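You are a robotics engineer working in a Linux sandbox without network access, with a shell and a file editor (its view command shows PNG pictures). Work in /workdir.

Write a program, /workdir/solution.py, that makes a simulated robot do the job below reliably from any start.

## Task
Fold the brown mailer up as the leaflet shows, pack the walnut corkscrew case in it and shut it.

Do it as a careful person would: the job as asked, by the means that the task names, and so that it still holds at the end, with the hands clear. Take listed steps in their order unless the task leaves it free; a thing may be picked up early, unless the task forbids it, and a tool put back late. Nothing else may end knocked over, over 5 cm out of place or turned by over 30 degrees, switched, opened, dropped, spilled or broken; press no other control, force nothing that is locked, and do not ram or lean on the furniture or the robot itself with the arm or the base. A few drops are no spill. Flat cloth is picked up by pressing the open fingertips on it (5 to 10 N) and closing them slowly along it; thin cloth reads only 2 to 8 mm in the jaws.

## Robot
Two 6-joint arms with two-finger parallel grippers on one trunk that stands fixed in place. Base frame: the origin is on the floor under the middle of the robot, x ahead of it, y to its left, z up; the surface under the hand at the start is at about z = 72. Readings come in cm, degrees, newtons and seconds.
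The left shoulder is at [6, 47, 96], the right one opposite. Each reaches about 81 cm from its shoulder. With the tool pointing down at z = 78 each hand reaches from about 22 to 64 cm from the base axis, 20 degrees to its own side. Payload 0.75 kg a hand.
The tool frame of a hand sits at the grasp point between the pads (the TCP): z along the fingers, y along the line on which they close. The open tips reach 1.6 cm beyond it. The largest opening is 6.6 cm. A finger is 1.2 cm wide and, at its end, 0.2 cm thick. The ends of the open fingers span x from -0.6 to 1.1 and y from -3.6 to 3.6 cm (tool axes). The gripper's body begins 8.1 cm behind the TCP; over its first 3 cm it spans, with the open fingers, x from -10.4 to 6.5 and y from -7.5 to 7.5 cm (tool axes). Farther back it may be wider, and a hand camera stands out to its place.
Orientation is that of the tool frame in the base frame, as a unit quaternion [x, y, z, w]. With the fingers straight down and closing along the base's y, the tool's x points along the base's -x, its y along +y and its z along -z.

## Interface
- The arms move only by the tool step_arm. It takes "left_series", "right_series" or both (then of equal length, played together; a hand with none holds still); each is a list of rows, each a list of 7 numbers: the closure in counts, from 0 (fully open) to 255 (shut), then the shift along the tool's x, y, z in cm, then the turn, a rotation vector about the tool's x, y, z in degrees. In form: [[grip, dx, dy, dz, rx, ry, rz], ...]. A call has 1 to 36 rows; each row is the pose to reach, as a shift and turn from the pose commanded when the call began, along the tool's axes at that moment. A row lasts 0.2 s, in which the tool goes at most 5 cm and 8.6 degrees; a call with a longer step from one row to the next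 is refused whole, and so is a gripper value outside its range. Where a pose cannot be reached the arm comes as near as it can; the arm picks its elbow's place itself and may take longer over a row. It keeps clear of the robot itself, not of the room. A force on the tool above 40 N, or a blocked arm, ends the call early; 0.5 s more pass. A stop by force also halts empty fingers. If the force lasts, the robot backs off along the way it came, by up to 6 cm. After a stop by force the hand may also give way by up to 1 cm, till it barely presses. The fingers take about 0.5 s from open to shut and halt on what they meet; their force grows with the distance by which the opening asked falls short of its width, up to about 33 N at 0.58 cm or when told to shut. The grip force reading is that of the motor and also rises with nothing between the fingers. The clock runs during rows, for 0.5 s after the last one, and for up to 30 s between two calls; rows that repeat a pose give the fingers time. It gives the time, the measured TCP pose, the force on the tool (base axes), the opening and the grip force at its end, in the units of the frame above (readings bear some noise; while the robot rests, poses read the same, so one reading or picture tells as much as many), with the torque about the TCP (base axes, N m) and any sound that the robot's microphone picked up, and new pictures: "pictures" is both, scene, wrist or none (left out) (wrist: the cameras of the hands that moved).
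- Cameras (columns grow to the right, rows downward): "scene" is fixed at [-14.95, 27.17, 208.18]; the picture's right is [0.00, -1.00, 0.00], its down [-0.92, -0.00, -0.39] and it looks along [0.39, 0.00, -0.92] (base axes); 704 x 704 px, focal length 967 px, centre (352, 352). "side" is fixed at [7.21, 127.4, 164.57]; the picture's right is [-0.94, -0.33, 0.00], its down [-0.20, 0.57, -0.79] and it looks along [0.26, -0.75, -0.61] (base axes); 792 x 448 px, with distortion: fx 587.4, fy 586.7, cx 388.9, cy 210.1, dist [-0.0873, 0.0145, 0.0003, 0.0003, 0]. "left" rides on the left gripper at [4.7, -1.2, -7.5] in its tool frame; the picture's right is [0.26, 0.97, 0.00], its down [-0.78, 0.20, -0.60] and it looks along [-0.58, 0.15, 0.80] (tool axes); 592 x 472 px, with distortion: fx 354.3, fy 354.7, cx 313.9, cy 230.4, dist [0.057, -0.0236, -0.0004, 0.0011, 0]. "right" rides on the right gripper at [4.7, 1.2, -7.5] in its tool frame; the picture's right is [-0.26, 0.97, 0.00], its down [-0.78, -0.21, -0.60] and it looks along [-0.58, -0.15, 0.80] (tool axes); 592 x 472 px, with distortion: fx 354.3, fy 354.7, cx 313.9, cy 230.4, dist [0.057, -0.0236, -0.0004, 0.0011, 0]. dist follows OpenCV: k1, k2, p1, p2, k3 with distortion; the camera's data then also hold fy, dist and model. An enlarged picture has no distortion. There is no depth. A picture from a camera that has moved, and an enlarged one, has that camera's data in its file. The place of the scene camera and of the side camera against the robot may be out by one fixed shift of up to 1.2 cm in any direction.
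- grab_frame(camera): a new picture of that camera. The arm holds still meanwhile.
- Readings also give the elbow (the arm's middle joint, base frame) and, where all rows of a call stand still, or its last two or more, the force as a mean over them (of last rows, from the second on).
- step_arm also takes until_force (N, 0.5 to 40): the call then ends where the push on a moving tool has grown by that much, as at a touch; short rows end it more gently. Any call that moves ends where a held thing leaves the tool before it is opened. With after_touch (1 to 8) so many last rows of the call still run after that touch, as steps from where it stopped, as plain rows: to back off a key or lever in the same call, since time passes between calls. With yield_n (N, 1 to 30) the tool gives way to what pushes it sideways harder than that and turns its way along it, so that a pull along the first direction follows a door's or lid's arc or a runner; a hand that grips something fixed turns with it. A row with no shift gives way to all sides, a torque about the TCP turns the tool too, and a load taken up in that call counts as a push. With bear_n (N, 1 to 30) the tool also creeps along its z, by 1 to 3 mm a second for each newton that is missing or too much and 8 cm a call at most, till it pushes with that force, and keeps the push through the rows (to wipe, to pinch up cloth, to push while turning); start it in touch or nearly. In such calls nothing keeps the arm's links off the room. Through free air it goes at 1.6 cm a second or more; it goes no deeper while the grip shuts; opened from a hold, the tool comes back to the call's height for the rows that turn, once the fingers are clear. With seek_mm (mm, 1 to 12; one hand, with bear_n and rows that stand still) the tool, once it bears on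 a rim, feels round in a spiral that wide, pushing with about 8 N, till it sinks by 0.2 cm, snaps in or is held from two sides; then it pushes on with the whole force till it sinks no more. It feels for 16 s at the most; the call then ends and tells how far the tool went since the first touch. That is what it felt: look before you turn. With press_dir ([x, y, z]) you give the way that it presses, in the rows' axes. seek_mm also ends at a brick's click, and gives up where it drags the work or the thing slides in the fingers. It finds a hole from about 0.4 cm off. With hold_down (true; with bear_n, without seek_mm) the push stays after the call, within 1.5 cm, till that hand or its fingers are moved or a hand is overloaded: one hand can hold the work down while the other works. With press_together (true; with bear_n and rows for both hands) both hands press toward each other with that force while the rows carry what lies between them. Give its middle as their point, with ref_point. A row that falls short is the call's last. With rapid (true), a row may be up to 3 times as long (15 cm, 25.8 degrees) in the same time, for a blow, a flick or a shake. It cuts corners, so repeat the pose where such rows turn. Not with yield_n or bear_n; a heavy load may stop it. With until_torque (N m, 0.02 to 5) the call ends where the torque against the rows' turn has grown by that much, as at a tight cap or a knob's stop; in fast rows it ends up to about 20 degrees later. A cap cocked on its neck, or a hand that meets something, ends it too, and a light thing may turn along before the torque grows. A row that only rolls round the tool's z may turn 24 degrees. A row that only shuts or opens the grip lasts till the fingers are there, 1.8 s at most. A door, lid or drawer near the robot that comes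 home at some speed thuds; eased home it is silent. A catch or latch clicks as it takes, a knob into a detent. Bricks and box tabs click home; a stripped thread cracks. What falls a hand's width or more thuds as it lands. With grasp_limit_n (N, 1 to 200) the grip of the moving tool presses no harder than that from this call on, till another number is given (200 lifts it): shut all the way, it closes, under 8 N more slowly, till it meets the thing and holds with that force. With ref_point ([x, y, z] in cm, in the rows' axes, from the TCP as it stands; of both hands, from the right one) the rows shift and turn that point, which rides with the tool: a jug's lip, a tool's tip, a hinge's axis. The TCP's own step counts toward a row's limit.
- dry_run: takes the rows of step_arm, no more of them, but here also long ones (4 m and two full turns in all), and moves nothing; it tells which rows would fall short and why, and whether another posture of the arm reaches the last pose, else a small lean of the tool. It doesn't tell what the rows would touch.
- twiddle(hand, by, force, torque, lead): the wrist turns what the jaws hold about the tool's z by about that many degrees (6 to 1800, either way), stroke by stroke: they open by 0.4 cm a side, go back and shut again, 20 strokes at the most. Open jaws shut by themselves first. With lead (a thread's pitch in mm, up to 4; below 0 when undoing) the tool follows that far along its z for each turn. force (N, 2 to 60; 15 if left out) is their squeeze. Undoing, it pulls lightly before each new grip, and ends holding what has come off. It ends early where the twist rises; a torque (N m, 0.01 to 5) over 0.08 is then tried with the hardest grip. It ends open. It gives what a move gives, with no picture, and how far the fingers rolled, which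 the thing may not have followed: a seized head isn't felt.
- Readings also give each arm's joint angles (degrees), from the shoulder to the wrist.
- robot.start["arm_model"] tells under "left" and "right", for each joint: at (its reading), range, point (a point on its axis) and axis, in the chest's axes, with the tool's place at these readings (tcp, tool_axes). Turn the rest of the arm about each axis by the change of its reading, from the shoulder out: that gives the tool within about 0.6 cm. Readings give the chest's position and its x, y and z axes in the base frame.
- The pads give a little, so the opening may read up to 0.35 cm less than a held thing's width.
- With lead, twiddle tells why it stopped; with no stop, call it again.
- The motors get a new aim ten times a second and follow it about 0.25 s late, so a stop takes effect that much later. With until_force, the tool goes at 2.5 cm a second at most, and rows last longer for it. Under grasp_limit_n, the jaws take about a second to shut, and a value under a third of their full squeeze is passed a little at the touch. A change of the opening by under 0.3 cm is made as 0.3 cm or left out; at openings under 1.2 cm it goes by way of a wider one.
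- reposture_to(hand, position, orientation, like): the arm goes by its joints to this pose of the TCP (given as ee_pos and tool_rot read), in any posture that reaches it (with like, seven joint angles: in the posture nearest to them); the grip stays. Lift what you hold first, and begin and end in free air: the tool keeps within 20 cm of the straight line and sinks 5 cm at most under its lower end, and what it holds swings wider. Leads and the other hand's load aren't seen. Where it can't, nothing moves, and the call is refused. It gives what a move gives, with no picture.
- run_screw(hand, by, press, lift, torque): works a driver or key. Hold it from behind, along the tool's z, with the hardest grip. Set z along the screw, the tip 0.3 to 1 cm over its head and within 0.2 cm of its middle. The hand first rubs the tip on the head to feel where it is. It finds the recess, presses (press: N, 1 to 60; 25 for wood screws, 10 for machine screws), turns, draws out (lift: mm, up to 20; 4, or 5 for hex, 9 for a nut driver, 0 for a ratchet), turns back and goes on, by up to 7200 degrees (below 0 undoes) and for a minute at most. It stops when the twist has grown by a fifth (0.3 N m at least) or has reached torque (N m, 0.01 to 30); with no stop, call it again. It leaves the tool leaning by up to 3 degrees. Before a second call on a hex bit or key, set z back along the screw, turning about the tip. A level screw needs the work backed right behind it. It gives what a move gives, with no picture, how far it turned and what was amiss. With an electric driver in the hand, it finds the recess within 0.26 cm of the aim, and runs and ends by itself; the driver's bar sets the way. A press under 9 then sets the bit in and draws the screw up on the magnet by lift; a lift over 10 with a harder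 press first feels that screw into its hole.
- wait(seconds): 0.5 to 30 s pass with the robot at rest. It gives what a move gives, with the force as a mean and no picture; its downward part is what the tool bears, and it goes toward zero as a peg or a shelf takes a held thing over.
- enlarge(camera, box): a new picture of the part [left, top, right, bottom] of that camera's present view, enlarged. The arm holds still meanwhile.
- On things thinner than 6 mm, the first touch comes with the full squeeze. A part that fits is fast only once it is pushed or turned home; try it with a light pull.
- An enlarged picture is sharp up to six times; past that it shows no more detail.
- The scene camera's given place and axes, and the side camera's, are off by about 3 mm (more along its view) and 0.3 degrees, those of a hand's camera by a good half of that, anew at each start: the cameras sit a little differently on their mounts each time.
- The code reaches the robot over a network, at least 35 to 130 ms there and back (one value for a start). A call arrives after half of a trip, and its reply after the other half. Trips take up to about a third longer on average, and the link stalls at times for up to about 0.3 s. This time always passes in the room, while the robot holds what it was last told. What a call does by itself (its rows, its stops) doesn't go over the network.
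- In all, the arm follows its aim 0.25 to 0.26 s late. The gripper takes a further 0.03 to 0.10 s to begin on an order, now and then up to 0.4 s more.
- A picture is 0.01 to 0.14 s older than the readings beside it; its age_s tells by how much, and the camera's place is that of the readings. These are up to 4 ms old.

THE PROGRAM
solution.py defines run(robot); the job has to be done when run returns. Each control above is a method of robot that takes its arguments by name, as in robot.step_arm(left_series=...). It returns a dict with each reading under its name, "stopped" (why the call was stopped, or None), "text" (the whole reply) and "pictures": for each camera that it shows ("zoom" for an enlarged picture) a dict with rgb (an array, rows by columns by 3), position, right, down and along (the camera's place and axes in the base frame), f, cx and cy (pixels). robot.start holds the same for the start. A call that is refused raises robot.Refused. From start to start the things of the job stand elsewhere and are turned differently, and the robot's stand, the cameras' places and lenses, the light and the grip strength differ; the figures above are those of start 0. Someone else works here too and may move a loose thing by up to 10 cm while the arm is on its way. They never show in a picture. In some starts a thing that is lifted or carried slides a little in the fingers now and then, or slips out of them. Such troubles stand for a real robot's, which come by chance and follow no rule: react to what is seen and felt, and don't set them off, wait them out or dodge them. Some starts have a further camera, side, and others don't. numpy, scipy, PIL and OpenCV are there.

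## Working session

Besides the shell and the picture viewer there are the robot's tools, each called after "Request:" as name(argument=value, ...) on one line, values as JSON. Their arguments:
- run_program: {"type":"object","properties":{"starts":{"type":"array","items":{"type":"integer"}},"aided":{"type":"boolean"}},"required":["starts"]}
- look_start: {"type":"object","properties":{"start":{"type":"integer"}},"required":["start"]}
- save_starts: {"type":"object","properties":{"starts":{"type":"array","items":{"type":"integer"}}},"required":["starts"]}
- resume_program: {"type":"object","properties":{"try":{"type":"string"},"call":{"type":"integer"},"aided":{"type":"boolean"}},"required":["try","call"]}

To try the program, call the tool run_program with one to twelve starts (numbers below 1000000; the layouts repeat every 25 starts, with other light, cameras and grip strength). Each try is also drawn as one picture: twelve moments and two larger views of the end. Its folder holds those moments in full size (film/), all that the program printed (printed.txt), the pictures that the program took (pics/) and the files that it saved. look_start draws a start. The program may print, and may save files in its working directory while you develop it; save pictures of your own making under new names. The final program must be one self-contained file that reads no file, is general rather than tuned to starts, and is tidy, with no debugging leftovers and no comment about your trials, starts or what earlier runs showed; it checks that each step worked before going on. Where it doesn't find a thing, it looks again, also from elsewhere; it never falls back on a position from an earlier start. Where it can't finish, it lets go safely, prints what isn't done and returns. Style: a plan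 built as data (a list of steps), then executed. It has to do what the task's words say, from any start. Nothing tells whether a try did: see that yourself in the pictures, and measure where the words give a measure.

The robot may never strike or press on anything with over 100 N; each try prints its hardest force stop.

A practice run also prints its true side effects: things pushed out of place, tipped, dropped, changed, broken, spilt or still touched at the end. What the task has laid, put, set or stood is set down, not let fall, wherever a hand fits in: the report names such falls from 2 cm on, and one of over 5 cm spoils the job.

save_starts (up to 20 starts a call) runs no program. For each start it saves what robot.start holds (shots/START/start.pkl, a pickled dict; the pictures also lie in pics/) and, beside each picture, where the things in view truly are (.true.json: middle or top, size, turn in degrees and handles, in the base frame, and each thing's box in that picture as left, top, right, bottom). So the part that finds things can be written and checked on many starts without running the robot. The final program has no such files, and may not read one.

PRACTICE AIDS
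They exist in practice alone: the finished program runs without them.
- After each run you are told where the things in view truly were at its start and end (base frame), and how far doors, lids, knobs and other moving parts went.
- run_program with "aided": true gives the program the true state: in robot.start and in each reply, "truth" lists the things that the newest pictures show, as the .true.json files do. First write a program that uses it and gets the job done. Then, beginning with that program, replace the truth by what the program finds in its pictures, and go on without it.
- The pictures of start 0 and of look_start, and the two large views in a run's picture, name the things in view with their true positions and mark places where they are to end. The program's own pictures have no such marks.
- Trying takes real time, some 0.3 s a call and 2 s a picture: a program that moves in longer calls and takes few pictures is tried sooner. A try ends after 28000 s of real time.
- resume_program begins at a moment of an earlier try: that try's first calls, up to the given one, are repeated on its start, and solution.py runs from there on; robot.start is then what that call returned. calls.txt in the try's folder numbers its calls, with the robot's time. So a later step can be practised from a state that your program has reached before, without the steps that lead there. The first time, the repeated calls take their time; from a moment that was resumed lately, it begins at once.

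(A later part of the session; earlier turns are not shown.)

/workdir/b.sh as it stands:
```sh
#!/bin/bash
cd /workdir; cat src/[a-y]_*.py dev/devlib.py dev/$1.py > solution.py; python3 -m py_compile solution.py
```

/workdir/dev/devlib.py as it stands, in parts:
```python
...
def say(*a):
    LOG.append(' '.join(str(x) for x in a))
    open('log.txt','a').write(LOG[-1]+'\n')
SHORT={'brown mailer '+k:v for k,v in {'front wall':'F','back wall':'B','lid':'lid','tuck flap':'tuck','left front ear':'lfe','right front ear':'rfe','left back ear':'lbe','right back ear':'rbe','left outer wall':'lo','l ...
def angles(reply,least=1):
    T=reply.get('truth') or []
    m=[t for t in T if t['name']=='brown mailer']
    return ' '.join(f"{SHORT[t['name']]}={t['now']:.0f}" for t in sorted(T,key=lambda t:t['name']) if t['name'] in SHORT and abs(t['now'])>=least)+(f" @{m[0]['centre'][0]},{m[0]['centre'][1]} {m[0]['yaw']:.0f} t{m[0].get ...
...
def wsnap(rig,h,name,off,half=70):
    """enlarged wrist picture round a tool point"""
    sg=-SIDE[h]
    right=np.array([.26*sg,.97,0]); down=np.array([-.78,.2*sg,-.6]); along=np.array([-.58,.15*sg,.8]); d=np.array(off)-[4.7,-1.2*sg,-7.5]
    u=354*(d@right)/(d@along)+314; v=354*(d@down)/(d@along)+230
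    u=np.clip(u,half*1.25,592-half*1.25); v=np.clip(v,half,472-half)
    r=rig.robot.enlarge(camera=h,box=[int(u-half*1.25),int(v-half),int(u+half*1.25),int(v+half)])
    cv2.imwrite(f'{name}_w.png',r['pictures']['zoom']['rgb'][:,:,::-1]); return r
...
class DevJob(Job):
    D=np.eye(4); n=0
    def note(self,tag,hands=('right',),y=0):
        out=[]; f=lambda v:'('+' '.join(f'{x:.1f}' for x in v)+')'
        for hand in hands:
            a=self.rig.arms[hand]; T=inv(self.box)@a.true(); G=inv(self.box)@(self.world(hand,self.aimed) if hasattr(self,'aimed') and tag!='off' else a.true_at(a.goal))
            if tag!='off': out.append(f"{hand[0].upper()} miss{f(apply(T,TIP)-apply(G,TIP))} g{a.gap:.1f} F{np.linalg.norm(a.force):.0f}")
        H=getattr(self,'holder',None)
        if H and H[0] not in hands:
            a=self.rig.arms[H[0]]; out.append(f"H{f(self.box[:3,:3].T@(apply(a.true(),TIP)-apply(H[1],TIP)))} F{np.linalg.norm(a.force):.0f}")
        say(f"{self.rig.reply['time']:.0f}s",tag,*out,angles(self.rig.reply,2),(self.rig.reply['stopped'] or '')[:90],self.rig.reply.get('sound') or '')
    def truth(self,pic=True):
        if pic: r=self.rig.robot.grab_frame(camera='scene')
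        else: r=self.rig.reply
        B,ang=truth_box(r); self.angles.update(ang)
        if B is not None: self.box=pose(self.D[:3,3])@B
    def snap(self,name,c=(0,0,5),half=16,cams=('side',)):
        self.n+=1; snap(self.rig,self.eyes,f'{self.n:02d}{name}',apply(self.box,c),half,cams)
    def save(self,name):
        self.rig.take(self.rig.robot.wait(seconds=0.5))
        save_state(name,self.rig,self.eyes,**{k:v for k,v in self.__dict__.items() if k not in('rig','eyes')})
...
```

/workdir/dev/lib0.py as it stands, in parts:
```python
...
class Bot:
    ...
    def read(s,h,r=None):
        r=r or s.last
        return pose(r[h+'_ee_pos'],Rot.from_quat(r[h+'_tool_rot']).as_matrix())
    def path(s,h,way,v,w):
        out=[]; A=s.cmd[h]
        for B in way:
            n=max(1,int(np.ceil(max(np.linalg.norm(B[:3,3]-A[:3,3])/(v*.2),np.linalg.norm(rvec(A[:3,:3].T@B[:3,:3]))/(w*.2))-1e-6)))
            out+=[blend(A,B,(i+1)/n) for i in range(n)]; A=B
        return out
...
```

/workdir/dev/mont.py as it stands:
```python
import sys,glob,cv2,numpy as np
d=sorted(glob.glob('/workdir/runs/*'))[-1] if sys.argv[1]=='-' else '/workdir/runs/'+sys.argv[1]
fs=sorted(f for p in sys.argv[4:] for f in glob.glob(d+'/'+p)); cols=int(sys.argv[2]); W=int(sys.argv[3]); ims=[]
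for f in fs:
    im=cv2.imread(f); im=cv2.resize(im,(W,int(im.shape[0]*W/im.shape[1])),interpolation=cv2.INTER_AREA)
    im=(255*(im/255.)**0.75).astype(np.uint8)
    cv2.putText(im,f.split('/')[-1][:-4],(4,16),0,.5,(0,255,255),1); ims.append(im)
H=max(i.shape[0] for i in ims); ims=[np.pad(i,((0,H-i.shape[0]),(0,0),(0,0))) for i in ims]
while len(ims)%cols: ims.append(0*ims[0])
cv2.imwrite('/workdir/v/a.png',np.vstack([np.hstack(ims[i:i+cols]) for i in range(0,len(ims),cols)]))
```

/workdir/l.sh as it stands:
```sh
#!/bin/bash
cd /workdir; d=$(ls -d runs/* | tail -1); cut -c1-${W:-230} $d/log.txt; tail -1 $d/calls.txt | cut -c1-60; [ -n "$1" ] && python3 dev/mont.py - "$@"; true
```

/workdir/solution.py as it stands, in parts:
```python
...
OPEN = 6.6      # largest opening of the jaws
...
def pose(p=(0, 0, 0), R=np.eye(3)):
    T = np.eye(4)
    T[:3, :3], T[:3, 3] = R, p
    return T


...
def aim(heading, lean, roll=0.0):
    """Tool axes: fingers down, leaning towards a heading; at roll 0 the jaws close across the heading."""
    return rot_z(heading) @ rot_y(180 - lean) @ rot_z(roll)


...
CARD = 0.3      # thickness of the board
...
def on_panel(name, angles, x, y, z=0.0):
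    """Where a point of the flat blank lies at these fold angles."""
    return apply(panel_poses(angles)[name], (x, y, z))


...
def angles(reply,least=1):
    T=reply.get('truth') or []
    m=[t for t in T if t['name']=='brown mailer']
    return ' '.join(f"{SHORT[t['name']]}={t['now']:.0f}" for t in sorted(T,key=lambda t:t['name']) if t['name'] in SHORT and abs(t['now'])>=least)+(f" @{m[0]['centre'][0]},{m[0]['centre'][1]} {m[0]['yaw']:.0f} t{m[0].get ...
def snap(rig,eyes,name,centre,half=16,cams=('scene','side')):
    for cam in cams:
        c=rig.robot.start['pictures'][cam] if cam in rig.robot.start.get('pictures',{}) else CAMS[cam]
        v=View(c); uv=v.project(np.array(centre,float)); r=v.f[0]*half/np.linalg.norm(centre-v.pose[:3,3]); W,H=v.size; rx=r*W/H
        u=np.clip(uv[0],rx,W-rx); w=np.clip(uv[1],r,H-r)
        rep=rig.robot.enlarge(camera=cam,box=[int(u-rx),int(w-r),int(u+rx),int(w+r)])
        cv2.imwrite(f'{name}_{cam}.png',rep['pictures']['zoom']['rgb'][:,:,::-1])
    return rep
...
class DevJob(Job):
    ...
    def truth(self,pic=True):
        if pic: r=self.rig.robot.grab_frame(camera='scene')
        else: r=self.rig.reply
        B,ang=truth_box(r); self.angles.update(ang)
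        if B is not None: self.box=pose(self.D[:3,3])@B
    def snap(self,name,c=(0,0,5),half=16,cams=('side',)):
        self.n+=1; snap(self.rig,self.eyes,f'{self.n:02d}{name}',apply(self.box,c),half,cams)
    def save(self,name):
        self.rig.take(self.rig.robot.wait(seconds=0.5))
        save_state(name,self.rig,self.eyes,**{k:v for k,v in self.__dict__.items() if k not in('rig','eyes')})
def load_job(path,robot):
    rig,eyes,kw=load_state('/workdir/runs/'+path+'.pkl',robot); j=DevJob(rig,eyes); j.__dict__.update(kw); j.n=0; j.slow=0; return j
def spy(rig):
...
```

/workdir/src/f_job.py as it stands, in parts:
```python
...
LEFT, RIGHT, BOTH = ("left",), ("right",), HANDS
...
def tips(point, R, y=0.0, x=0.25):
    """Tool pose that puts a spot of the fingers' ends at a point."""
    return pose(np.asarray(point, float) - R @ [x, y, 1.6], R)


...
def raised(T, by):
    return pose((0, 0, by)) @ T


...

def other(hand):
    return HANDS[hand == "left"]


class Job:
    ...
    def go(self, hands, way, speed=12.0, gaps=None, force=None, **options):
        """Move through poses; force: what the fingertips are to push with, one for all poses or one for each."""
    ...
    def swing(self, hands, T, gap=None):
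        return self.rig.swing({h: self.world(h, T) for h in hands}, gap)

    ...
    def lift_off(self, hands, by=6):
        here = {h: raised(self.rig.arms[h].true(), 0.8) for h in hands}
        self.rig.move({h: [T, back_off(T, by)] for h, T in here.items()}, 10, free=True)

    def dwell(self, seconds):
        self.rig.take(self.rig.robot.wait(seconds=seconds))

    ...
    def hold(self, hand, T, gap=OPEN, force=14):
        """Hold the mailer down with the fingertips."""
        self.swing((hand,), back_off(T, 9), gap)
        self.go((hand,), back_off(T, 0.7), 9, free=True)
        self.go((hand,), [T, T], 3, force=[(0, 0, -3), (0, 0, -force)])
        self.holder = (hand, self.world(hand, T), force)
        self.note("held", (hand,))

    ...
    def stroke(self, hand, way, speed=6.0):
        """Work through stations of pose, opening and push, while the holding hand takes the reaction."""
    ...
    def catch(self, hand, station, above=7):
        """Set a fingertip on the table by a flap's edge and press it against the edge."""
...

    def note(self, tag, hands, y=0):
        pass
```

View /workdir/v/a.png

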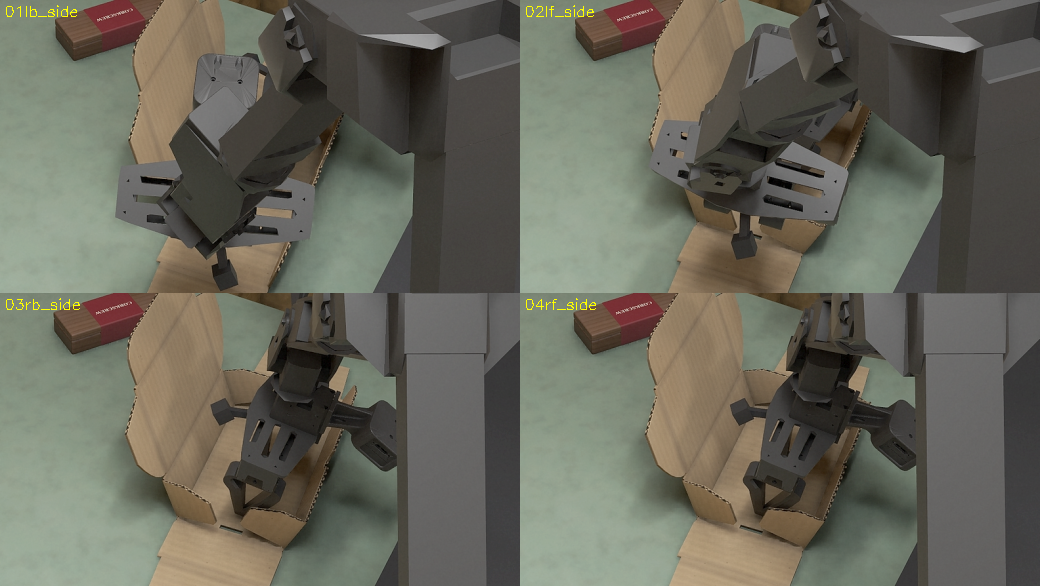

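```bash
cd /workdir && python3 - <<'EOF'
s=open('src/f_job.py').read()
s=s.replace('''    def note(self, tag''','''    def lift_side(self, hand, to=88):
        """Catch the edge of a side flap with one fingertip and carry it up."""
        def station(a, load=1.0):
            folds = {"right outer": a, "right top": 0.6 * min(a, 14) * load, "right inner": 0.5 * min(a, 14) * load}
            point = on_panel("right inner", folds, 18.97, -2) - (0, 0, np.interp(a, [25, 70], [0, 2]))
            return tips(point, aim(180, 5.5, -90), OPEN / 2), OPEN, load * np.interp(a, [30, 70], [5, 1.5]) * np.array([-1, 0, 0])

        self.catch(hand, station(0), 9)
        self.stroke(hand, [station(a) for a in np.r_[np.linspace(0, 40, 11)[1:], np.linspace(40, to, 7)[1:]]], 7)
        self.note("up", (hand,))
        self.dwell(2)
        self.stroke(hand, [station(a, 0) for a in (to - 15, to - 30, to - 45, to - 55)], 10)
        self.angles[hand + " outer"] = 48
        self.lift_off((hand,), 7)
        self.note("off", (hand,))

    def roll_side(self, hand):
        def station(a, t, load=1.0):
            folds = {"right outer": a, "right top": min(t, 45 + t / 4), "right inner": t - min(t, 45 + t / 4)}
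            R = aim(180, np.interp(t, [20, 100], [24, 0]), -90)
            gap = np.interp(t, [40, 100], [0.5, OPEN])
            point = on_panel("right inner", folds, np.interp(t, [0, 60], [17.5, 18]), -2)
            push = load * np.interp(t, [0, 15], [1.5, 3.5]) * np.array([-sin(radians(a + t)), 0, cos(radians(a + t))])
            return tips(point, R, -gap / 2), gap, push

        T, gap, _ = station(35, 0)
        self.swing((hand,), raised(T, 9), gap)
        self.go((hand,), T, 9, free=True)
        self.stroke(hand, [station(a, 0) for a in (50, 65, 80, 92)], 7)
        self.note("up", (hand,))
        self.snap('up', half=12)
        for t0, t1 in ((0, 30), (30, 60), (60, 90), (90, 120), (120, 145)):
            self.stroke(hand, [station(92, t) for t in np.linspace(t0, t1, 4)[1:]], 5)
            self.note(f"t{t1}", (hand,))
            self.snap(f't{t1}', (3,0,5), half=10)

    def note(self, tag''')
open('src/f_job.py','w').write(s)
EOF
cat > dev/e15.py <<'EOF'


def run(robot):
    j=load_job('031_start2/s6',robot); rig=j.rig; spy(rig); j.truth()
    hand='left'
    j.swing((hand,),pose((20,-2,18),aim(180,10,-90)),OPEN)
    j.hold(other(hand), tips((2.5, -1.8, CARD), aim(180, 25, 180), x=-0.3),2)
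    j.lift_side(hand); j.truth(); j.save('s7')
    j.roll_side(hand); j.save('s8')
EOF
./b.sh e15 && python3 dev/fake.py | cut -c1-170; python3 -c "
import sys; sys.path.insert(0,'.')
from solution import *
print(aim(180,0,-90))"
```

```text
held    r[ 53 46 90 34 31 110] low=3.5 card=2.3(right wing) fing=1.7(front)
caught  l[ 49  30 117  6  29 -138] low=3.5 plat=3.3 card=4.4 fing=2.3(left front ear) Hcard=1.5(front)
up      l[ 56  32  92  2  54 -126] hh=1.2 low=3.5 plat=3.4 HH=0.6 card=4.4 fing=2.2(left outer) Hcard=1.5(front)
off     l[ 49  13 112  2  53 -134] hh=2.7 low=3.5 plat=3.8 HH=4.3 card=5.4 fing=2.0(left inner) Hcard=1.5(front)
FAILED the left hand cannot reach [30.3 18.8 82. ]
[[ 0.  1. -0.]
 [ 1. -0.  0.]
 [-0. -0. -1.]]Traceback (most recent call last):
  File "/workdir/solution.py", line 842, in roll_side
    self.go((hand,), T, 9, free=True)
    ~~~~~~~^^^^^^^^^^^^^^^^^^^^^^^^^^
  File "/workdir/solution.py", line 625, in go
    return self.rig.move(ways, speed, gaps, **options)
           ~~~~~~~~~~~~~^^^^^^^^^^^^^^^^^^^^^^^^^^^^^^
  File "/workdir/solution.py", line 252, in move
    paths[hand].append(self.arms[hand].reach(blend(way[k - 1], way[k], i / n)))
                       ~~~~~~~~~~~~~~~~~~~~~^^^^^^^^^^^^^^^^^^^^^^^^^^^^^^^^^^
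  File "/workdir/solution.py", line 185, in reach
    raise Failed(f"the {self.hand} hand cannot reach {np.round(T[:3, 3], 1)}")
solution.Failed: the left hand cannot reach [30.3 18.8 82. ]
```

```bash
cd /workdir && python3 - <<'EOF'
s=open('src/f_job.py').read()
old=s[s.index('''            R = aim(180, np.interp(t, [20, 100], [24, 0]), -90)'''):s.index('''        T, gap, _ = station(35, 0)''')]
s=s.replace(old,'''            R, gap, slope = aim(180, 3, -90), np.interp(t, [40, 100], [2, OPEN]), radians(max(a + t, 107))
            point = on_panel("right inner", folds, 18.97, -2) - np.interp(t, [40, 120], [1.7, 1.2]) * np.array([cos(slope), 0, sin(slope)])
            push = load * np.interp(t, [0, 15], [1.5, 3.5]) * np.array([-sin(radians(a + t)), 0, cos(radians(a + t))])
            return tips(point, R, -gap / 2 - np.interp(t, [60, 120], [0.2, 0])), gap, push

''')
s=s.replace("T, gap, _ = station(35, 0)\n        self.swing((hand,), raised(T, 9), gap)","T, gap, _ = station(35, 0)\n        self.swing((hand,), raised(T, 6), gap)")
open('src/f_job.py','w').write(s)
EOF
./b.sh e15 && python3 dev/fake.py | cut -c1-170
```

```text
held    r[ 53 46 90 34 31 110] low=3.5 card=2.3(right wing) fing=1.7(front)
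caught  l[ 49  30 117  6  29 -138] low=3.5 plat=3.3 card=4.4 fing=2.3(left front ear) Hcard=1.5(front)
up      l[ 56  32  92  2  54 -126] hh=1.2 low=3.5 plat=3.4 HH=0.6 card=4.4 fing=2.2(left outer) Hcard=1.5(front)
off     l[ 49  13 112  2  53 -134] hh=2.7 low=3.5 plat=3.8 HH=4.3 card=5.4 fing=2.0(left inner) Hcard=1.5(front)
up      l[ 54  25 103  0  51 -128] low=3.5 plat=3.3 card=4.7 fing=1.0(left inner) Hcard=1.5(front)
t30     l[ 55  29  98  1  52 -127] hh=5.9 low=3.5 plat=4.7 HH=5.0 fing=2.6 Hcard=1.5(front)
t60     l[ 55  31  97  0  51 -126] hh=4.7 low=3.5 plat=4.5 HH=3.5 card=5.7 fing=1.7(left top) Hcard=1.5(front)
t90     l[ 55  33  98  0  49 -127] hh=4.1 low=3.5 plat=4.5 HH=2.5 card=5.1 fing=1.5(left outer) Hcard=1.5(front)
t120    l[ 54  35 100  0  46 -127] hh=4.0 low=3.4 plat=4.5 HH=2.2 card=4.5 fing=2.6 Hcard=1.5(front)
t145    l[ 53  35 102  0  44 -128] hh=4.3 low=3.4 plat=4.6 HH=2.2 card=4.1 fing=1.9(left top) Hcard=1.5(front)
```

```bash
cd /workdir && sed -i 's/def lift_side(self, hand, to=88)/def lift_side(self, hand, to=80)/; s/T, gap, _ = station(35, 0)/T, gap, _ = station(28, 0)/; s/for a in (50, 65, 80, 92)\], 7)/for a in (40, 52, 65, 80, 92)], 7)/' src/f_job.py && ./b.sh e15 && python3 dev/fake.py | cut -c1-170 | head -5
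```

```text
held    r[ 53 46 90 34 31 110] low=3.5 card=2.3(right wing) fing=1.7(front)
caught  l[ 49  30 117  6  29 -138] low=3.5 plat=3.3 card=4.4 fing=2.3(left front ear) Hcard=1.5(front)
up      l[ 56  30  95  2  52 -127] hh=2.6 low=3.5 plat=3.4 HH=1.9 card=4.4 fing=2.2(left outer) Hcard=1.5(front)
off     l[ 49  13 114  2  51 -135] hh=4.0 low=3.5 plat=3.7 HH=5.5 card=5.2 fing=2.1(left front ear) Hcard=1.5(front)
up      l[ 54  25 103  0  51 -128] low=3.5 plat=3.2 card=3.9 fing=1.3(left inner) Hcard=1.5(front)
```

Request:
resume_program(try="031_start2", call=152, aided=true)

```text
start 2: the program ran to its end; ended at 360 s after 30 calls; force stops 0; side effects: mailer is still touched; picture: runs/032_start2/film.png
truly, at the start (base frame, cm): brown mailer middle [29.2, 1.5, 72.1], turned -78.0 degrees; walnut corkscrew case middle [58.2, -10.7, 73.4], turned 57.0 degrees; brown mailer inside top [29.6, 1.6, 72.3], turned -78.0 degrees; brown mailer right inner wall middle [32.7, -14.8, 72.1], turned to 0.0 degrees (shut 90.0, open 0.0); brown mailer right wall top middle [32.1, -12.2, 72.1], turned to 0.0 degrees (shut 90.0, open 0.0); brown mailer left lid wing middle [42.0, 13.9, 72.1], turned to 0.0 degrees (shut 90.0, open 0.0); brown mailer left back ear middle [34.2, 13.5, 72.1], turned to 0.0 degrees (shut 90.0, open 0.0); brown mailer right outer wall middle [31.6, -9.5, 72.1], turned to -0.0 degrees (shut 90.0, open 0.0); brown mailer right back ear middle [38.7, -7.4, 72.1], turned to 0.0 degrees (shut 90.0, open 0.0); brown mailer lid middle [43.8, 4.6, 72.1], turned to -0.0 degrees (shut 90.0, open 0.0); brown mailer back wall middle [36.6, 3.1, 72.1], turned to -0.0 degrees (shut 90.0, open 0.0); brown mailer tuck flap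 middle [50.7, 6.1, 72.1], turned to 0.0 degrees (shut 90.0, open 0.0); brown mailer left outer wall middle [26.9, 12.5, 72.1], turned to -0.0 degrees (shut 90.0, open 0.0); brown mailer right front ear middle [24.2, -10.5, 72.1], turned to -0.0 degrees (shut 90.0, open 0.0); brown mailer right lid wing middle [45.9, -4.5, 72.1], turned to 0.0 degrees (shut 90.0, open 0.0); brown mailer left wall top middle [26.3, 15.2, 72.1], turned to -0.0 degrees (shut 90.0, open 0.0)
truly, at the end (base frame, cm): brown mailer middle [34.3, 2.7, 72.1], turned -83.0 degrees; walnut corkscrew case middle [58.2, -10.7, 73.4], turned 57.0 degrees; brown mailer inside top [34.7, 2.8, 72.3], turned -83.0 degrees; brown mailer left front ear middle [29.5, 10.8, 75.0], turned to 86.0 degrees (shut 90.0, open 0.0); brown mailer left outer wall middle [32.9, 13.9, 72.2], turned to 0.7 degrees (shut 90.0, open 0.0); brown mailer left wall top middle [32.6, 16.6, 72.2], turned to -0.7 degrees (shut 90.0, open 0.0); brown mailer front wall middle [28.5, 2.0, 74.4], turned to 72.2 degrees (shut 90.0, open 0.0); brown mailer right front ear middle [31.7, -6.4, 75.0], turned to 83.5 degrees (shut 90.0, open 0.0); brown mailer left back ear middle [37.1, 12.2, 75.0], turned to 76.0 degrees (shut 90.0, open 0.0); brown mailer left inner wall middle [32.2, 19.2, 72.2], turned to -0.7 degrees (shut 90.0, open 0.0); brown mailer right back ear middle [39.3, -5.6, 75.0], turned to 80.6 degrees (shut 90.0, open 0.0); brown mailer right outer wall middle [35.7, -8.4, 72.2], turned to 0.4 degrees (shut 90.0, open 0.0); brown mailer back wall middle [40.3, 3.5, 74.4], turned to 69.8 degrees (shut 90.0, open 0.0); brown mailer right wall top middle [36.1, -11.1, 72.2], turned to -0.4 degrees (shut 90.0, open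 0.0); brown mailer left lid wing middle [41.6, 13.1, 81.5], turned to 1.1 degrees (shut 90.0, open 0.0); brown mailer lid middle [42.7, 3.8, 81.4], turned to 0.9 degrees (shut 90.0, open 0.0)
truly, parts that move: brown mailer right inner wall turns from 90 (shut) to 0 (open) degrees: 0 at the start, 0 to 0.4 on the way, 0.3 at the end; brown mailer right wall top turns from 90 (shut) to 0 (open) degrees: 0 at the start, -0.4 to 0 on the way, -0.4 at the end; brown mailer left lid wing turns from 90 (shut) to 0 (open) degrees: 0 at the start, 0 to 1.2 on the way, 1.1 at the end; brown mailer left back ear turns from 90 (shut) to 0 (open) degrees: 0 at the start, -1.9 to 130.1 on the way, 76 at the end; brown mailer right outer wall turns from 90 (shut) to 0 (open) degrees: -0 at the start, -0 to 0.4 on the way, 0.4 at the end; brown mailer right back ear turns from 90 (shut) to 0 (open) degrees: 0 at the start, -3.5 to 137.5 on the way, 80.6 at the end; brown mailer lid turns from 90 (shut) to 0 (open) degrees: -0 at the start, -0 to 1.4 on the way, 0.9 at the end; brown mailer back wall turns from 90 (shut) to 0 (open) degrees: -0 at the start, -0 to 80.5 on the way, 69.8 at the end
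```

```bash
cd /workdir; ./l.sh 3 400 '0*_side.png'
```

```text
328s held R miss(0.3 0.0 -0.1) g2.0 F16 B=70 F=72 lbe=76 lfe=86 rbe=81 rfe=84 @34.4,2.8 -83 t0  
334s caught L miss(0.2 0.2 0.1) g6.6 F13 H(0.3 0.0 -0.1) F18 B=70 F=72 lbe=76 lfe=86 rbe=81 rfe=84 @34.4,2.7 -83 t0  
338s up L miss(0.2 0.2 0.1) g6.6 F12 H(0.2 0.0 -0.1) F12 B=70 F=72 lbe=76 lfe=86 rbe=81 rfe=84 @34.4,2.8 -83 t0  
345s off H(0.2 0.0 -0.1) F17 B=70 F=72 lbe=76 lfe=86 rbe=81 rfe=84 @34.4,2.8 -83 t0  
saved s7 t 345.8
351s up L miss(0.2 -0.1 0.1) g2.0 F10 H(0.3 -0.0 -0.1) F15 B=70 F=72 lbe=76 lfe=86 rbe=81 rfe=84 @34.3,2.8 -83 t0  
353s t30 L miss(0.6 -0.4 -0.0) g2.0 F11 H(0.2 -0.0 -0.1) F16 B=70 F=72 lbe=76 lfe=86 rbe=81 rfe=84 @34.3,2.8 -83 t0  
354s t60 L miss(0.3 -0.1 -0.0) g3.5 F5 H(0.2 -0.0 -0.1) F15 B=70 F=72 lbe=76 lfe=86 rbe=81 rfe=84 @34.3,2.8 -83 t0  
356s t90 L miss(-0.2 -0.1 -0.2) g5.8 F5 H(0.2 -0.0 -0.1) F18 B=70 F=72 lbe=76 lfe=86 rbe=81 rfe=84 @34.3,2.8 -83 t0  
357s t120 L miss(-0.6 -0.1 -0.3) g6.6 F4 H(0.3 -0.0 -0.1) F15 B=70 F=72 lbe=76 lfe=86 rbe=81 rfe=84 @34.3,2.8 -83 t0  
358s t145 L miss(-0.9 0.2 -0.3) g6.6 F5 H(0.3 -0.0 -0.1) F16 B=70 F=72 lbe=76 lfe=86 rbe=81 rfe=84 @34.3,2.7 -83 t0  
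saved s8 t 359.7
182 359.7 s wait
```

```bash
cd /workdir && cat > dev/e16.py <<'EOF'


def run(robot):
    j=load_job('031_start2/s6',robot); rig=j.rig; spy(rig); j.truth()
    hand='left'
    j.swing((hand,),pose((20,-2,18),aim(180,10,-90)),OPEN)
    j.hold(other(hand), tips((2.5, -1.8, CARD), aim(180, 25, 180), x=-0.3),2)
    def station(a, load=1.0):
        folds = {"right outer": a, "right top": 0.6 * min(a, 14) * load, "right inner": 0.5 * min(a, 14) * load}
        point = on_panel("right inner", folds, 18.97, -2) - (0, 0, np.interp(a, [25, 70], [0, 2]))
        return tips(point, aim(180, 5.5, -90), OPEN / 2), OPEN, load * np.interp(a, [30, 70], [5, 1.5]) * np.array([-1, 0, 0])
    T,gap,push=station(0)
    def pic(n): j.aimed=T; j.note(n,LEFT); r=wsnap(rig,hand,n,[.25,-3.3,1.6],40); say(angles(r,.3))
    j.catch(hand,station(0),9); pic('a')
    for k,a in enumerate((1,2,4,8,12)):
        T=station(a)[0]; j.stroke(hand,[station(a)],3); pic(f'b{k}')
EOF
./b.sh e16
```

```text
(no output)
```

Request:
resume_program(try="031_start2", call=152, aided=true)

```text
start 2: the program ran to its end; ended at 340 s after 20 calls; force stops 0; side effects: mailer is still touched; mailer left inner is still touched; picture: runs/033_start2/film.png
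truly, at the start (base frame, cm): brown mailer middle [29.2, 1.5, 72.1], turned -78.0 degrees; walnut corkscrew case middle [58.2, -10.7, 73.4], turned 57.0 degrees; brown mailer inside top [29.6, 1.6, 72.3], turned -78.0 degrees; brown mailer right inner wall middle [32.7, -14.8, 72.1], turned to 0.0 degrees (shut 90.0, open 0.0); brown mailer right wall top middle [32.1, -12.2, 72.1], turned to 0.0 degrees (shut 90.0, open 0.0); brown mailer left lid wing middle [42.0, 13.9, 72.1], turned to 0.0 degrees (shut 90.0, open 0.0); brown mailer left back ear middle [34.2, 13.5, 72.1], turned to 0.0 degrees (shut 90.0, open 0.0); brown mailer right outer wall middle [31.6, -9.5, 72.1], turned to -0.0 degrees (shut 90.0, open 0.0); brown mailer right back ear middle [38.7, -7.4, 72.1], turned to 0.0 degrees (shut 90.0, open 0.0); brown mailer lid middle [43.8, 4.6, 72.1], turned to -0.0 degrees (shut 90.0, open 0.0); brown mailer back wall middle [36.6, 3.1, 72.1], turned to -0.0 degrees (shut 90.0, open 0.0); brown mailer tuck flap middle [50.7, 6.1, 72.1], turned to 0.0 degrees (shut 90.0, open 0.0); brown mailer left outer wall middle [26.9, 12.5, 72.1], turned to -0.0 degrees (shut 90.0, open 0.0); brown mailer right front ear middle [24.2, -10.5, 72.1], turned to -0.0 degrees (shut 90.0, open 0.0); brown mailer right lid wing middle [45.9, -4.5, 72.1], turned to 0.0 degrees (shut 90.0, open 0.0); brown mailer left wall top middle [26.3, 15.2, 72.1], turned to -0.0 degrees (shut 90.0, open 0.0)
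truly, at the end (base frame, cm): brown mailer middle [34.4, 2.7, 72.1], turned -83.0 degrees; walnut corkscrew case middle [58.2, -10.7, 73.4], turned 57.0 degrees; brown mailer inside top [34.8, 2.7, 72.3], turned -83.0 degrees; brown mailer left inner wall middle [32.5, 18.8, 74.3], turned to 9.4 degrees (shut 90.0, open 0.0); brown mailer left wall top middle [32.8, 16.5, 73.0], turned to 10.3 degrees (shut 90.0, open 0.0); brown mailer front wall middle [28.6, 2.0, 74.4], turned to 72.2 degrees (shut 90.0, open 0.0); brown mailer right front ear middle [31.7, -6.4, 75.0], turned to 83.6 degrees (shut 90.0, open 0.0); brown mailer left outer wall middle [33.1, 13.8, 72.5], turned to 9.2 degrees (shut 90.0, open 0.0); brown mailer left front ear middle [29.7, 10.8, 75.0], turned to 86.0 degrees (shut 90.0, open 0.0); brown mailer right back ear middle [39.3, -5.6, 75.0], turned to 80.6 degrees (shut 90.0, open 0.0); brown mailer right outer wall middle [35.7, -8.5, 72.2], turned to 0.2 degrees (shut 90.0, open 0.0); brown mailer back wall middle [40.4, 3.4, 74.4], turned to 69.8 degrees (shut 90.0, open 0.0); brown mailer left back ear middle [37.2, 12.1, 75.0], turned to 76.0 degrees (shut 90.0, open 0.0); brown mailer right wall top middle [36.1, -11.2, 72.2], turned to -0.4 degrees (shut 90.0, open 0.0); brown mailer left lid wing middle [41.7, 13.0, 81.5], turned to 1.1 degrees (shut 90.0, open 0.0); brown mailer lid middle [42.8, 3.7, 81.4], turned to 0.9 degrees (shut 90.0, open 0.0)
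truly, parts that move: brown mailer right inner wall turns from 90 (shut) to 0 (open) degrees: 0 at the start, 0 to 0.4 on the way, 0.3 at the end; brown mailer right wall top turns from 90 (shut) to 0 (open) degrees: 0 at the start, -0.4 to 0 on the way, -0.4 at the end; brown mailer left lid wing turns from 90 (shut) to 0 (open) degrees: 0 at the start, 0 to 1.1 on the way, 1.1 at the end; brown mailer left back ear turns from 90 (shut) to 0 (open) degrees: 0 at the start, 0 to 76.1 on the way, 76 at the end; brown mailer right outer wall turns from 90 (shut) to 0 (open) degrees: -0 at the start, -0 to 0.2 on the way, 0.2 at the end; brown mailer right back ear turns from 90 (shut) to 0 (open) degrees: 0 at the start, 0 to 80.7 on the way, 80.6 at the end; brown mailer lid turns from 90 (shut) to 0 (open) degrees: -0 at the start, -0 to 1 on the way, 0.9 at the end; brown mailer back wall turns from 90 (shut) to 0 (open) degrees: -0 at the start, -0 to 69.8 on the way, 69.8 at the end
```

```bash
cd /workdir; ./l.sh 3 400 '*_w.png' | sed 's/B=.*lfe=[0-9.]*//; s/rbe=.*rfe=[0-9]*//'
```

```text
328s held R miss(0.2 -0.0 -0.1) g2.0 F18   @34.4,2.8 -83 t0  
334s caught L miss(0.2 0.3 0.1) g6.6 F6 H(0.2 -0.0 -0.1) F17   @34.4,2.7 -83 t0  
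334s a L miss(0.2 0.3 0.1) g6.6 F6 H(0.2 -0.0 -0.1) F17   @34.4,2.7 -83 t0  
 lo=0 lid=1  ri=0 rt=-0 @34.4,2.7 -83 t0
335s b0 L miss(0.3 0.3 -0.0) g6.6 F11 H(0.2 -0.0 -0.1) F16   @34.4,2.7 -83 t0  
 lo=1 lid=1  ri=0 rt=-0 @34.4,2.7 -83 t0
336s b1 L miss(0.3 0.3 -0.1) g6.6 F12 H(0.2 -0.0 -0.1) F16  lo=2  @34.4,2.7 -83 t0  
 lo=2 lid=1  ri=0 rt=-0 @34.4,2.7 -83 t0
337s b2 L miss(0.3 0.3 -0.1) g6.6 F11 H(0.2 0.0 -0.1) F15  li=2 lo=3 lt=3  @34.4,2.7 -83 t0  
 li=2 lo=3 lt=3 lid=1  ri=0 rt=-0 @34.4,2.7 -83 t0
338s b3 L miss(0.3 0.3 0.0) g6.6 F10 H(0.2 0.0 -0.1) F15  li=6 lo=6 lt=7  @34.4,2.7 -83 t0  
 li=6 lw=1 lo=6 lt=7 lid=1  rt=-0 @34.4,2.7 -83 t0
340s b4 L miss(0.3 0.3 0.0) g6.6 F10 H(0.2 0.0 -0.1) F15  li=9 lo=9 lt=10  @34.4,2.7 -83 t0  
 li=9 lw=1 lo=9 lt=10 lid=1  rt=-0 @34.4,2.7 -83 t0
172 339.8 s enlarge
```

View /workdir/v/a.png

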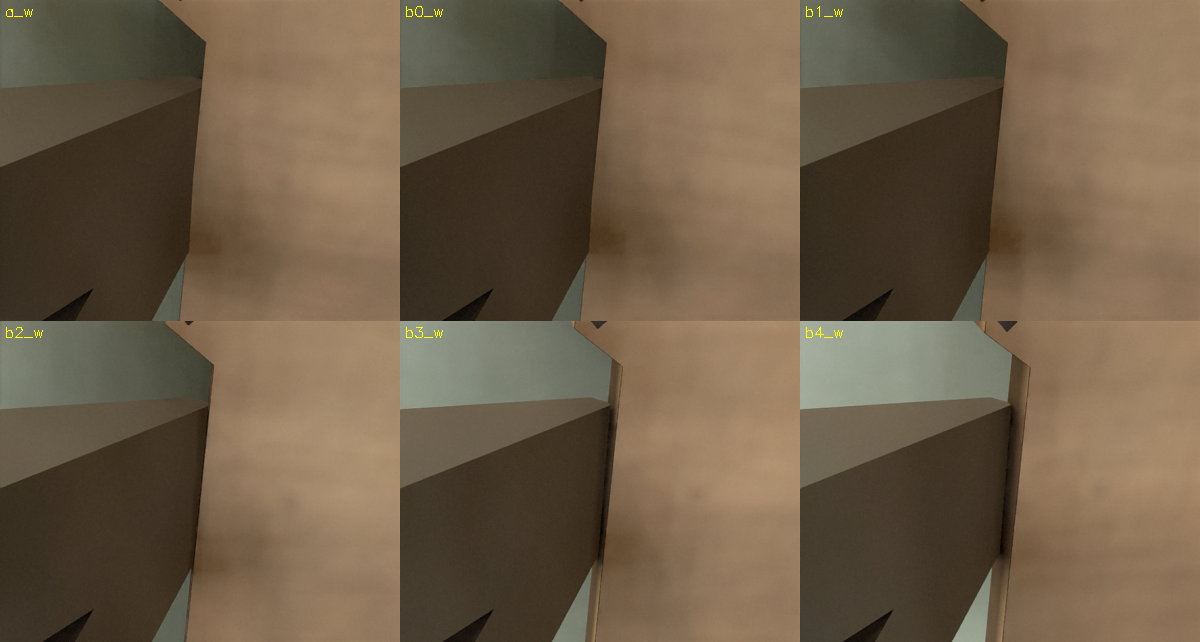

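```bash
cd /workdir && python3 - <<'EOF'
s=open('src/f_job.py').read()
old=s[s.index('    def lift_side'):s.index('    def note(self, tag')]
s=s.replace(old,'''    def lift_side(self, hand):
        """Catch the edge of a side flap with one fingertip, curl it up and carry the outer wall along."""
        def station(a, t, deep=0.0, load=1.0):
            slope = radians(max(a + t, 84))
            point = on_panel("right inner", side_folds(a, t), 18.97, -2) - deep * np.array([cos(slope), 0, sin(slope)])
            push = np.interp(t, [25, 60, 90], [6, 3.3, 3.8]) * np.array([-cos(radians(a * t / 90)), 0, -sin(radians(a * t / 90))])
            return tips(point, aim(180, np.interp(t, [30, 70], [5.5, 10]), -90), OPEN / 2), OPEN, load * push

        self.catch(hand, station(0, 0), 9)
        self.stroke(hand, [station(a, t) for a, t in ((1, 2), (3, 5), (5, 10), (7, 16), (8, 24), (8, 32))], 2.5)
        self.note("curl", (hand,))
        for way in (((7, 42, 0), (5, 52, 0.2), (2, 62, 0.6)), ((0, 72, 1.2), (0, 82, 1.7), (3, 90, 1.8)), ((12, 93, 1.8), (24, 94, 1.8), (36, 94, 1.8)), ((48, 94, 1.8), (60, 94, 1.8))):
            self.stroke(hand, [station(*w) for w in way], 4)
            self.note(str(way[-1]), (hand,))
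        self.dwell(3)
        self.stroke(hand, [station(a, t, 1.8, 0) for a, t in ((50, 80), (40, 65), (28, 50), (22, 40))], 8)
        self.angles.update({hand + " outer": 30, hand + " top": 45})
        self.lift_off((hand,), 5)
        self.note("off", (hand,))

    def roll_side(self, hand):
        def station(a, t, load=1.0):
            gap, slope = np.interp(a + t, [130, 190], [2, OPEN]), radians(max(a + t, 107))
            deep = np.interp(t, [60, 120], [1.8, 1.3])
            point = on_panel("right inner", side_folds(a, t), 18.97, -2) - deep * np.array([cos(slope), 0, sin(slope)])
            push = load * np.interp(t, [60, 100], [1, 3.8]) * np.array([-sin(radians(a + t)), 0, cos(radians(a + t))])
            return tips(point, aim(180, 3, -90), -gap / 2 - np.interp(a + t, [150, 210], [0.2, 0])), gap, push

        T, gap, _ = station(22, 40)
        self.swing((hand,), raised(T, 5), gap)
        self.go((hand,), T, 9, free=True)
        for way in (((30, 55), (40, 68), (50, 80), (60, 88)), ((70, 92), (80, 96), (88, 100)), ((90, 112), (90, 124)), ((90, 135), (90, 145)), ((90, 152), (90, 160))):
            self.stroke(hand, [station(*w) for w in way], 5)
            self.note(str(way[-1]), (hand,))
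            if way[-1][1] >= 100: self.snap(f't{way[-1][1]}', (-7*(hand=='left')+7*(hand=='right'),0,4), half=8)

''')
s=s.replace('''def other(hand):''','''def side_folds(outer, roll):
    """Angles of a side flap's three creases; the one nearer the base takes most of the roll."""
    top = np.interp(roll, [0, 24, 100, 130, 180], [0, 13, 88, 100, 90])
    return {"right outer": outer, "right top": top, "right inner": roll - top}


def other(hand):''')
open('src/f_job.py','w').write(s)
EOF
./b.sh e15 && python3 dev/fake.py | cut -c1-170
```

```text
held    r[ 53 46 90 34 31 110] low=3.5 card=2.3(right wing) fing=1.7(front)
caught  l[ 49  30 117  6  29 -138] low=3.5 plat=3.3 card=4.4 fing=2.3(left front ear) Hcard=1.5(front)
curl    l[ 50  25 115  5  36 -136] low=3.6 plat=3.3 card=4.4 fing=2.2(left front ear) Hcard=1.5(front)
(2, 62, 0.6) l[ 50  25 114  8  35 -138] low=3.5 plat=3.6 card=5.2 fing=1.0(left front ear) Hcard=1.5(front)
(3, 90, 1.8) l[ 52  27 110  8  36 -136] hh=5.6 low=3.5 plat=3.8 HH=5.8 card=4.9 fing=0.4(left front ear) Hcard=1.5(front)
(36, 94, 1.8) l[ 54  29 103  6  42 -132] hh=3.2 low=3.5 plat=4.0 HH=3.1 card=5.1 fing=2.2(left front ear) Hcard=1.5(front)
(60, 94, 1.8) l[ 55  32  97  5  45 -130] hh=1.4 low=3.5 plat=4.3 HH=0.7 card=5.5 fing=1.3(left front ear) Hcard=1.5(front)
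off     l[ 50  18 111  3  48 -134] hh=2.5 low=3.5 plat=3.9 HH=2.5 card=5.2 fing=0.8(left front ear) Hcard=1.5(front)
(60, 88) l[ 54  28 103  0  48 -128] low=3.5 plat=3.4 HH=5.2 card=5.3 fing=1.3(left inner) Hcard=1.5(front)
(88, 100) l[ 54  33 100  0  48 -127] hh=4.4 low=3.5 plat=4.2 HH=2.9 card=4.9 fing=1.6(left outer) Hcard=1.5(front)
(90, 124) l[ 54  35 100  0  46 -127] hh=4.2 low=3.4 plat=4.6 HH=2.3 card=4.4 fing=2.8 Hcard=1.5(front)
(90, 145) l[ 53  35 102  0  44 -128] hh=4.6 low=3.4 plat=4.5 HH=2.4 card=4.1 fing=1.9(left top) Hcard=1.5(front)
(90, 160) l[ 53  35 104  0  43 -129] hh=5.3 low=3.4 plat=4.5 HH=2.9 card=4.0 fing=1.1(left top) Hcard=1.5(front)
```

```bash
cd /workdir && sed -i 's/((48, 94, 1.8), (60, 94, 1.8))/((46, 94, 1.8), (55, 94, 1.8))/' src/f_job.py && ./b.sh e15 && sed -i 's/angles(self.rig.reply,2)/angles(self.rig.reply,2,self.hide)/; s/def angles(reply,least=1):/def angles(reply,least=1,hide=()):/; s/if t\[.name.\] in SHORT and abs/if t["name"] in SHORT and SHORT[t["name"]] not in hide and abs/; s/D=np.eye(4); n=0/D=np.eye(4); n=0; hide=()/' dev/devlib.py && sed -i "s/    hand='left'/    hand='left'; j.hide=('rfe','rbe')/" dev/e15.py && ./b.sh e15 && grep -n "hide" solution.py | cut -c1-120
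```

```text
868:def angles(reply,least=1,hide=()):
871:    return ' '.join(f"{SHORT[t['name']]}={t['now']:.0f}" for t in sorted(T,key=lambda t:t['name']) if t["name"] in S
915:    D=np.eye(4); n=0; hide=()
924:        say(f"{self.rig.reply['time']:.0f}s",tag,*out,angles(self.rig.reply,2,self.hide),(self.rig.reply['stopped'] 
951:    hand='left'; j.hide=('rfe','rbe')
```

Request:
resume_program(try="031_start2", call=152, aided=true)

```text
start 2: the program ran to its end; ended at 363 s after 31 calls; force stops 0; side effects: mailer is still touched; mailer left inner is still touched; picture: runs/034_start2/film.png
truly, at the start (base frame, cm): brown mailer middle [29.2, 1.5, 72.1], turned -78.0 degrees; walnut corkscrew case middle [58.2, -10.7, 73.4], turned 57.0 degrees; brown mailer inside top [29.6, 1.6, 72.3], turned -78.0 degrees; brown mailer right inner wall middle [32.7, -14.8, 72.1], turned to 0.0 degrees (shut 90.0, open 0.0); brown mailer right wall top middle [32.1, -12.2, 72.1], turned to 0.0 degrees (shut 90.0, open 0.0); brown mailer left lid wing middle [42.0, 13.9, 72.1], turned to 0.0 degrees (shut 90.0, open 0.0); brown mailer left back ear middle [34.2, 13.5, 72.1], turned to 0.0 degrees (shut 90.0, open 0.0); brown mailer right outer wall middle [31.6, -9.5, 72.1], turned to -0.0 degrees (shut 90.0, open 0.0); brown mailer right back ear middle [38.7, -7.4, 72.1], turned to 0.0 degrees (shut 90.0, open 0.0); brown mailer lid middle [43.8, 4.6, 72.1], turned to -0.0 degrees (shut 90.0, open 0.0); brown mailer back wall middle [36.6, 3.1, 72.1], turned to -0.0 degrees (shut 90.0, open 0.0); brown mailer tuck flap middle [50.7, 6.1, 72.1], turned to 0.0 degrees (shut 90.0, open 0.0); brown mailer left outer wall middle [26.9,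 12.5, 72.1], turned to -0.0 degrees (shut 90.0, open 0.0); brown mailer right front ear middle [24.2, -10.5, 72.1], turned to -0.0 degrees (shut 90.0, open 0.0); brown mailer right lid wing middle [45.9, -4.5, 72.1], turned to 0.0 degrees (shut 90.0, open 0.0); brown mailer left wall top middle [26.3, 15.2, 72.1], turned to -0.0 degrees (shut 90.0, open 0.0)
truly, at the end (base frame, cm): brown mailer middle [34.4, 2.3, 72.1], turned -83.0 degrees; walnut corkscrew case middle [58.2, -10.7, 73.4], turned 57.0 degrees; brown mailer inside top [34.8, 2.4, 72.3], turned -83.0 degrees; brown mailer left front ear middle [29.6, 10.5, 75.0], turned to 86.0 degrees (shut 90.0, open 0.0); brown mailer left outer wall middle [33.1, 13.5, 72.1], turned to -0.0 degrees (shut 90.0, open 0.0); brown mailer left wall top middle [32.8, 16.2, 72.3], turned to 17.9 degrees (shut 90.0, open 0.0); brown mailer left inner wall middle [32.6, 17.8, 74.3], turned to 38.1 degrees (shut 90.0, open 0.0); brown mailer front wall middle [28.5, 1.7, 74.4], turned to 72.2 degrees (shut 90.0, open 0.0); brown mailer right front ear middle [31.6, -6.8, 75.0], turned to 83.5 degrees (shut 90.0, open 0.0); brown mailer left back ear middle [37.2, 11.7, 75.0], turned to 76.0 degrees (shut 90.0, open 0.0); brown mailer right back ear middle [39.2, -6.0, 75.0], turned to 80.6 degrees (shut 90.0, open 0.0); brown mailer back wall middle [40.3, 3.0, 74.4], turned to 69.8 degrees (shut 90.0, open 0.0); brown mailer right outer wall middle [35.6, -8.8, 72.2], turned to 0.8 degrees (shut 90.0, open 0.0); brown mailer right wall top middle [36.0, -11.6, 72.2], turned to -0.4 degrees (shut 90.0, open 0.0); brown mailer left lid wing middle [41.7, 12.6, 81.5], turned to 1.1 degrees (shut 90.0, open 0.0); brown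 mailer lid middle [42.8, 3.3, 81.4], turned to 0.9 degrees (shut 90.0, open 0.0)
truly, parts that move: brown mailer right inner wall turns from 90 (shut) to 0 (open) degrees: 0 at the start, 0 to 0.4 on the way, 0.3 at the end; brown mailer right wall top turns from 90 (shut) to 0 (open) degrees: 0 at the start, -0.4 to 0 on the way, -0.4 at the end; brown mailer left lid wing turns from 90 (shut) to 0 (open) degrees: 0 at the start, 0 to 1.1 on the way, 1.1 at the end; brown mailer left back ear turns from 90 (shut) to 0 (open) degrees: 0 at the start, 0 to 76.1 on the way, 76 at the end; brown mailer right outer wall turns from 90 (shut) to 0 (open) degrees: -0 at the start, -0 to 0.8 on the way, 0.8 at the end; brown mailer right back ear turns from 90 (shut) to 0 (open) degrees: 0 at the start, 0 to 80.7 on the way, 80.6 at the end; brown mailer lid turns from 90 (shut) to 0 (open) degrees: -0 at the start, -0 to 1 on the way, 0.9 at the end; brown mailer back wall turns from 90 (shut) to 0 (open) degrees: -0 at the start, -0 to 69.8 on the way, 69.8 at the end
```

```bash
cd /workdir; ./l.sh 2 500 '0*_side.png'
```

```text
328s held R miss(0.3 0.0 -0.1) g2.0 F15 B=70 F=72 lbe=76 lfe=86 @34.3,2.7 -83 t0  
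334s caught L miss(0.4 0.4 0.1) g6.6 F5 H(0.2 0.1 -0.1) F7 B=70 F=72 lbe=76 lfe=86 @34.4,2.6 -83 t0  
337s curl L miss(0.5 0.4 0.3) g6.6 F10 H(0.1 0.1 -0.1) F10 B=70 F=72 lbe=76 lfe=86 li=14 lo=10 lt=17 @34.4,2.5 -83 t0  
339s (2, 62, 0.6) L miss(0.4 0.4 0.4) g6.6 F19 H(0.1 0.1 -0.1) F11 B=70 F=72 lbe=76 lfe=86 li=15 lt=50 @34.4,2.5 -83 t0  
340s (3, 90, 1.8) L miss(1.3 0.3 1.0) g6.6 F12 H(0.1 0.1 -0.1) F13 B=70 F=72 lbe=76 lfe=86 li=89 lt=20 @34.4,2.5 -83 t0  
342s (36, 94, 1.8) L miss(0.4 0.0 0.1) g6.6 F11 H(0.2 0.1 -0.1) F13 B=70 F=72 lbe=76 lfe=86 li=44 lt=22 @34.4,2.5 -83 t0  
343s (55, 94, 1.8) L miss(0.1 0.0 -0.0) g6.6 F11 H(0.2 0.1 -0.1) F12 B=70 F=72 lbe=76 lfe=86 li=44 lt=22 @34.4,2.5 -83 t0  
350s off H(0.2 0.1 -0.2) F17 B=70 F=72 lbe=76 lfe=86 li=44 lt=22 @34.4,2.4 -83 t0  
saved s7 t 351.7
357s (60, 88) L miss(0.1 -0.1 -0.2) g3.4 F11 H(0.2 0.0 -0.1) F14 B=70 F=72 lbe=76 lfe=86 li=44 lt=22 @34.4,2.4 -83 t0  
358s (88, 100) L miss(-0.4 0.1 -0.3) g6.4 F10 H(0.2 0.0 -0.2) F19 B=70 F=72 lbe=76 lfe=86 li=44 lt=22 @34.4,2.4 -83 t0  
360s (90, 124) L miss(-0.8 0.2 -0.5) g6.4 F4 H(0.3 0.0 -0.1) F16 B=70 F=72 lbe=76 lfe=86 li=44 lt=22 @34.4,2.3 -83 t0  
361s (90, 145) L miss(-0.9 0.2 -0.4) g6.4 F4 H(0.3 0.0 -0.1) F19 B=70 F=72 lbe=76 lfe=86 li=44 lt=22 @34.4,2.3 -83 t0  
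362s (90, 160) L miss(-0.8 0.2 -0.4) g6.4 F14 H(0.3 0.0 -0.1) F15 B=70 F=72 lbe=76 lfe=86 li=38 lt=18 @34.4,2.3 -83 t0  
saved s8 t 363.4
183 363.4 s wait
```

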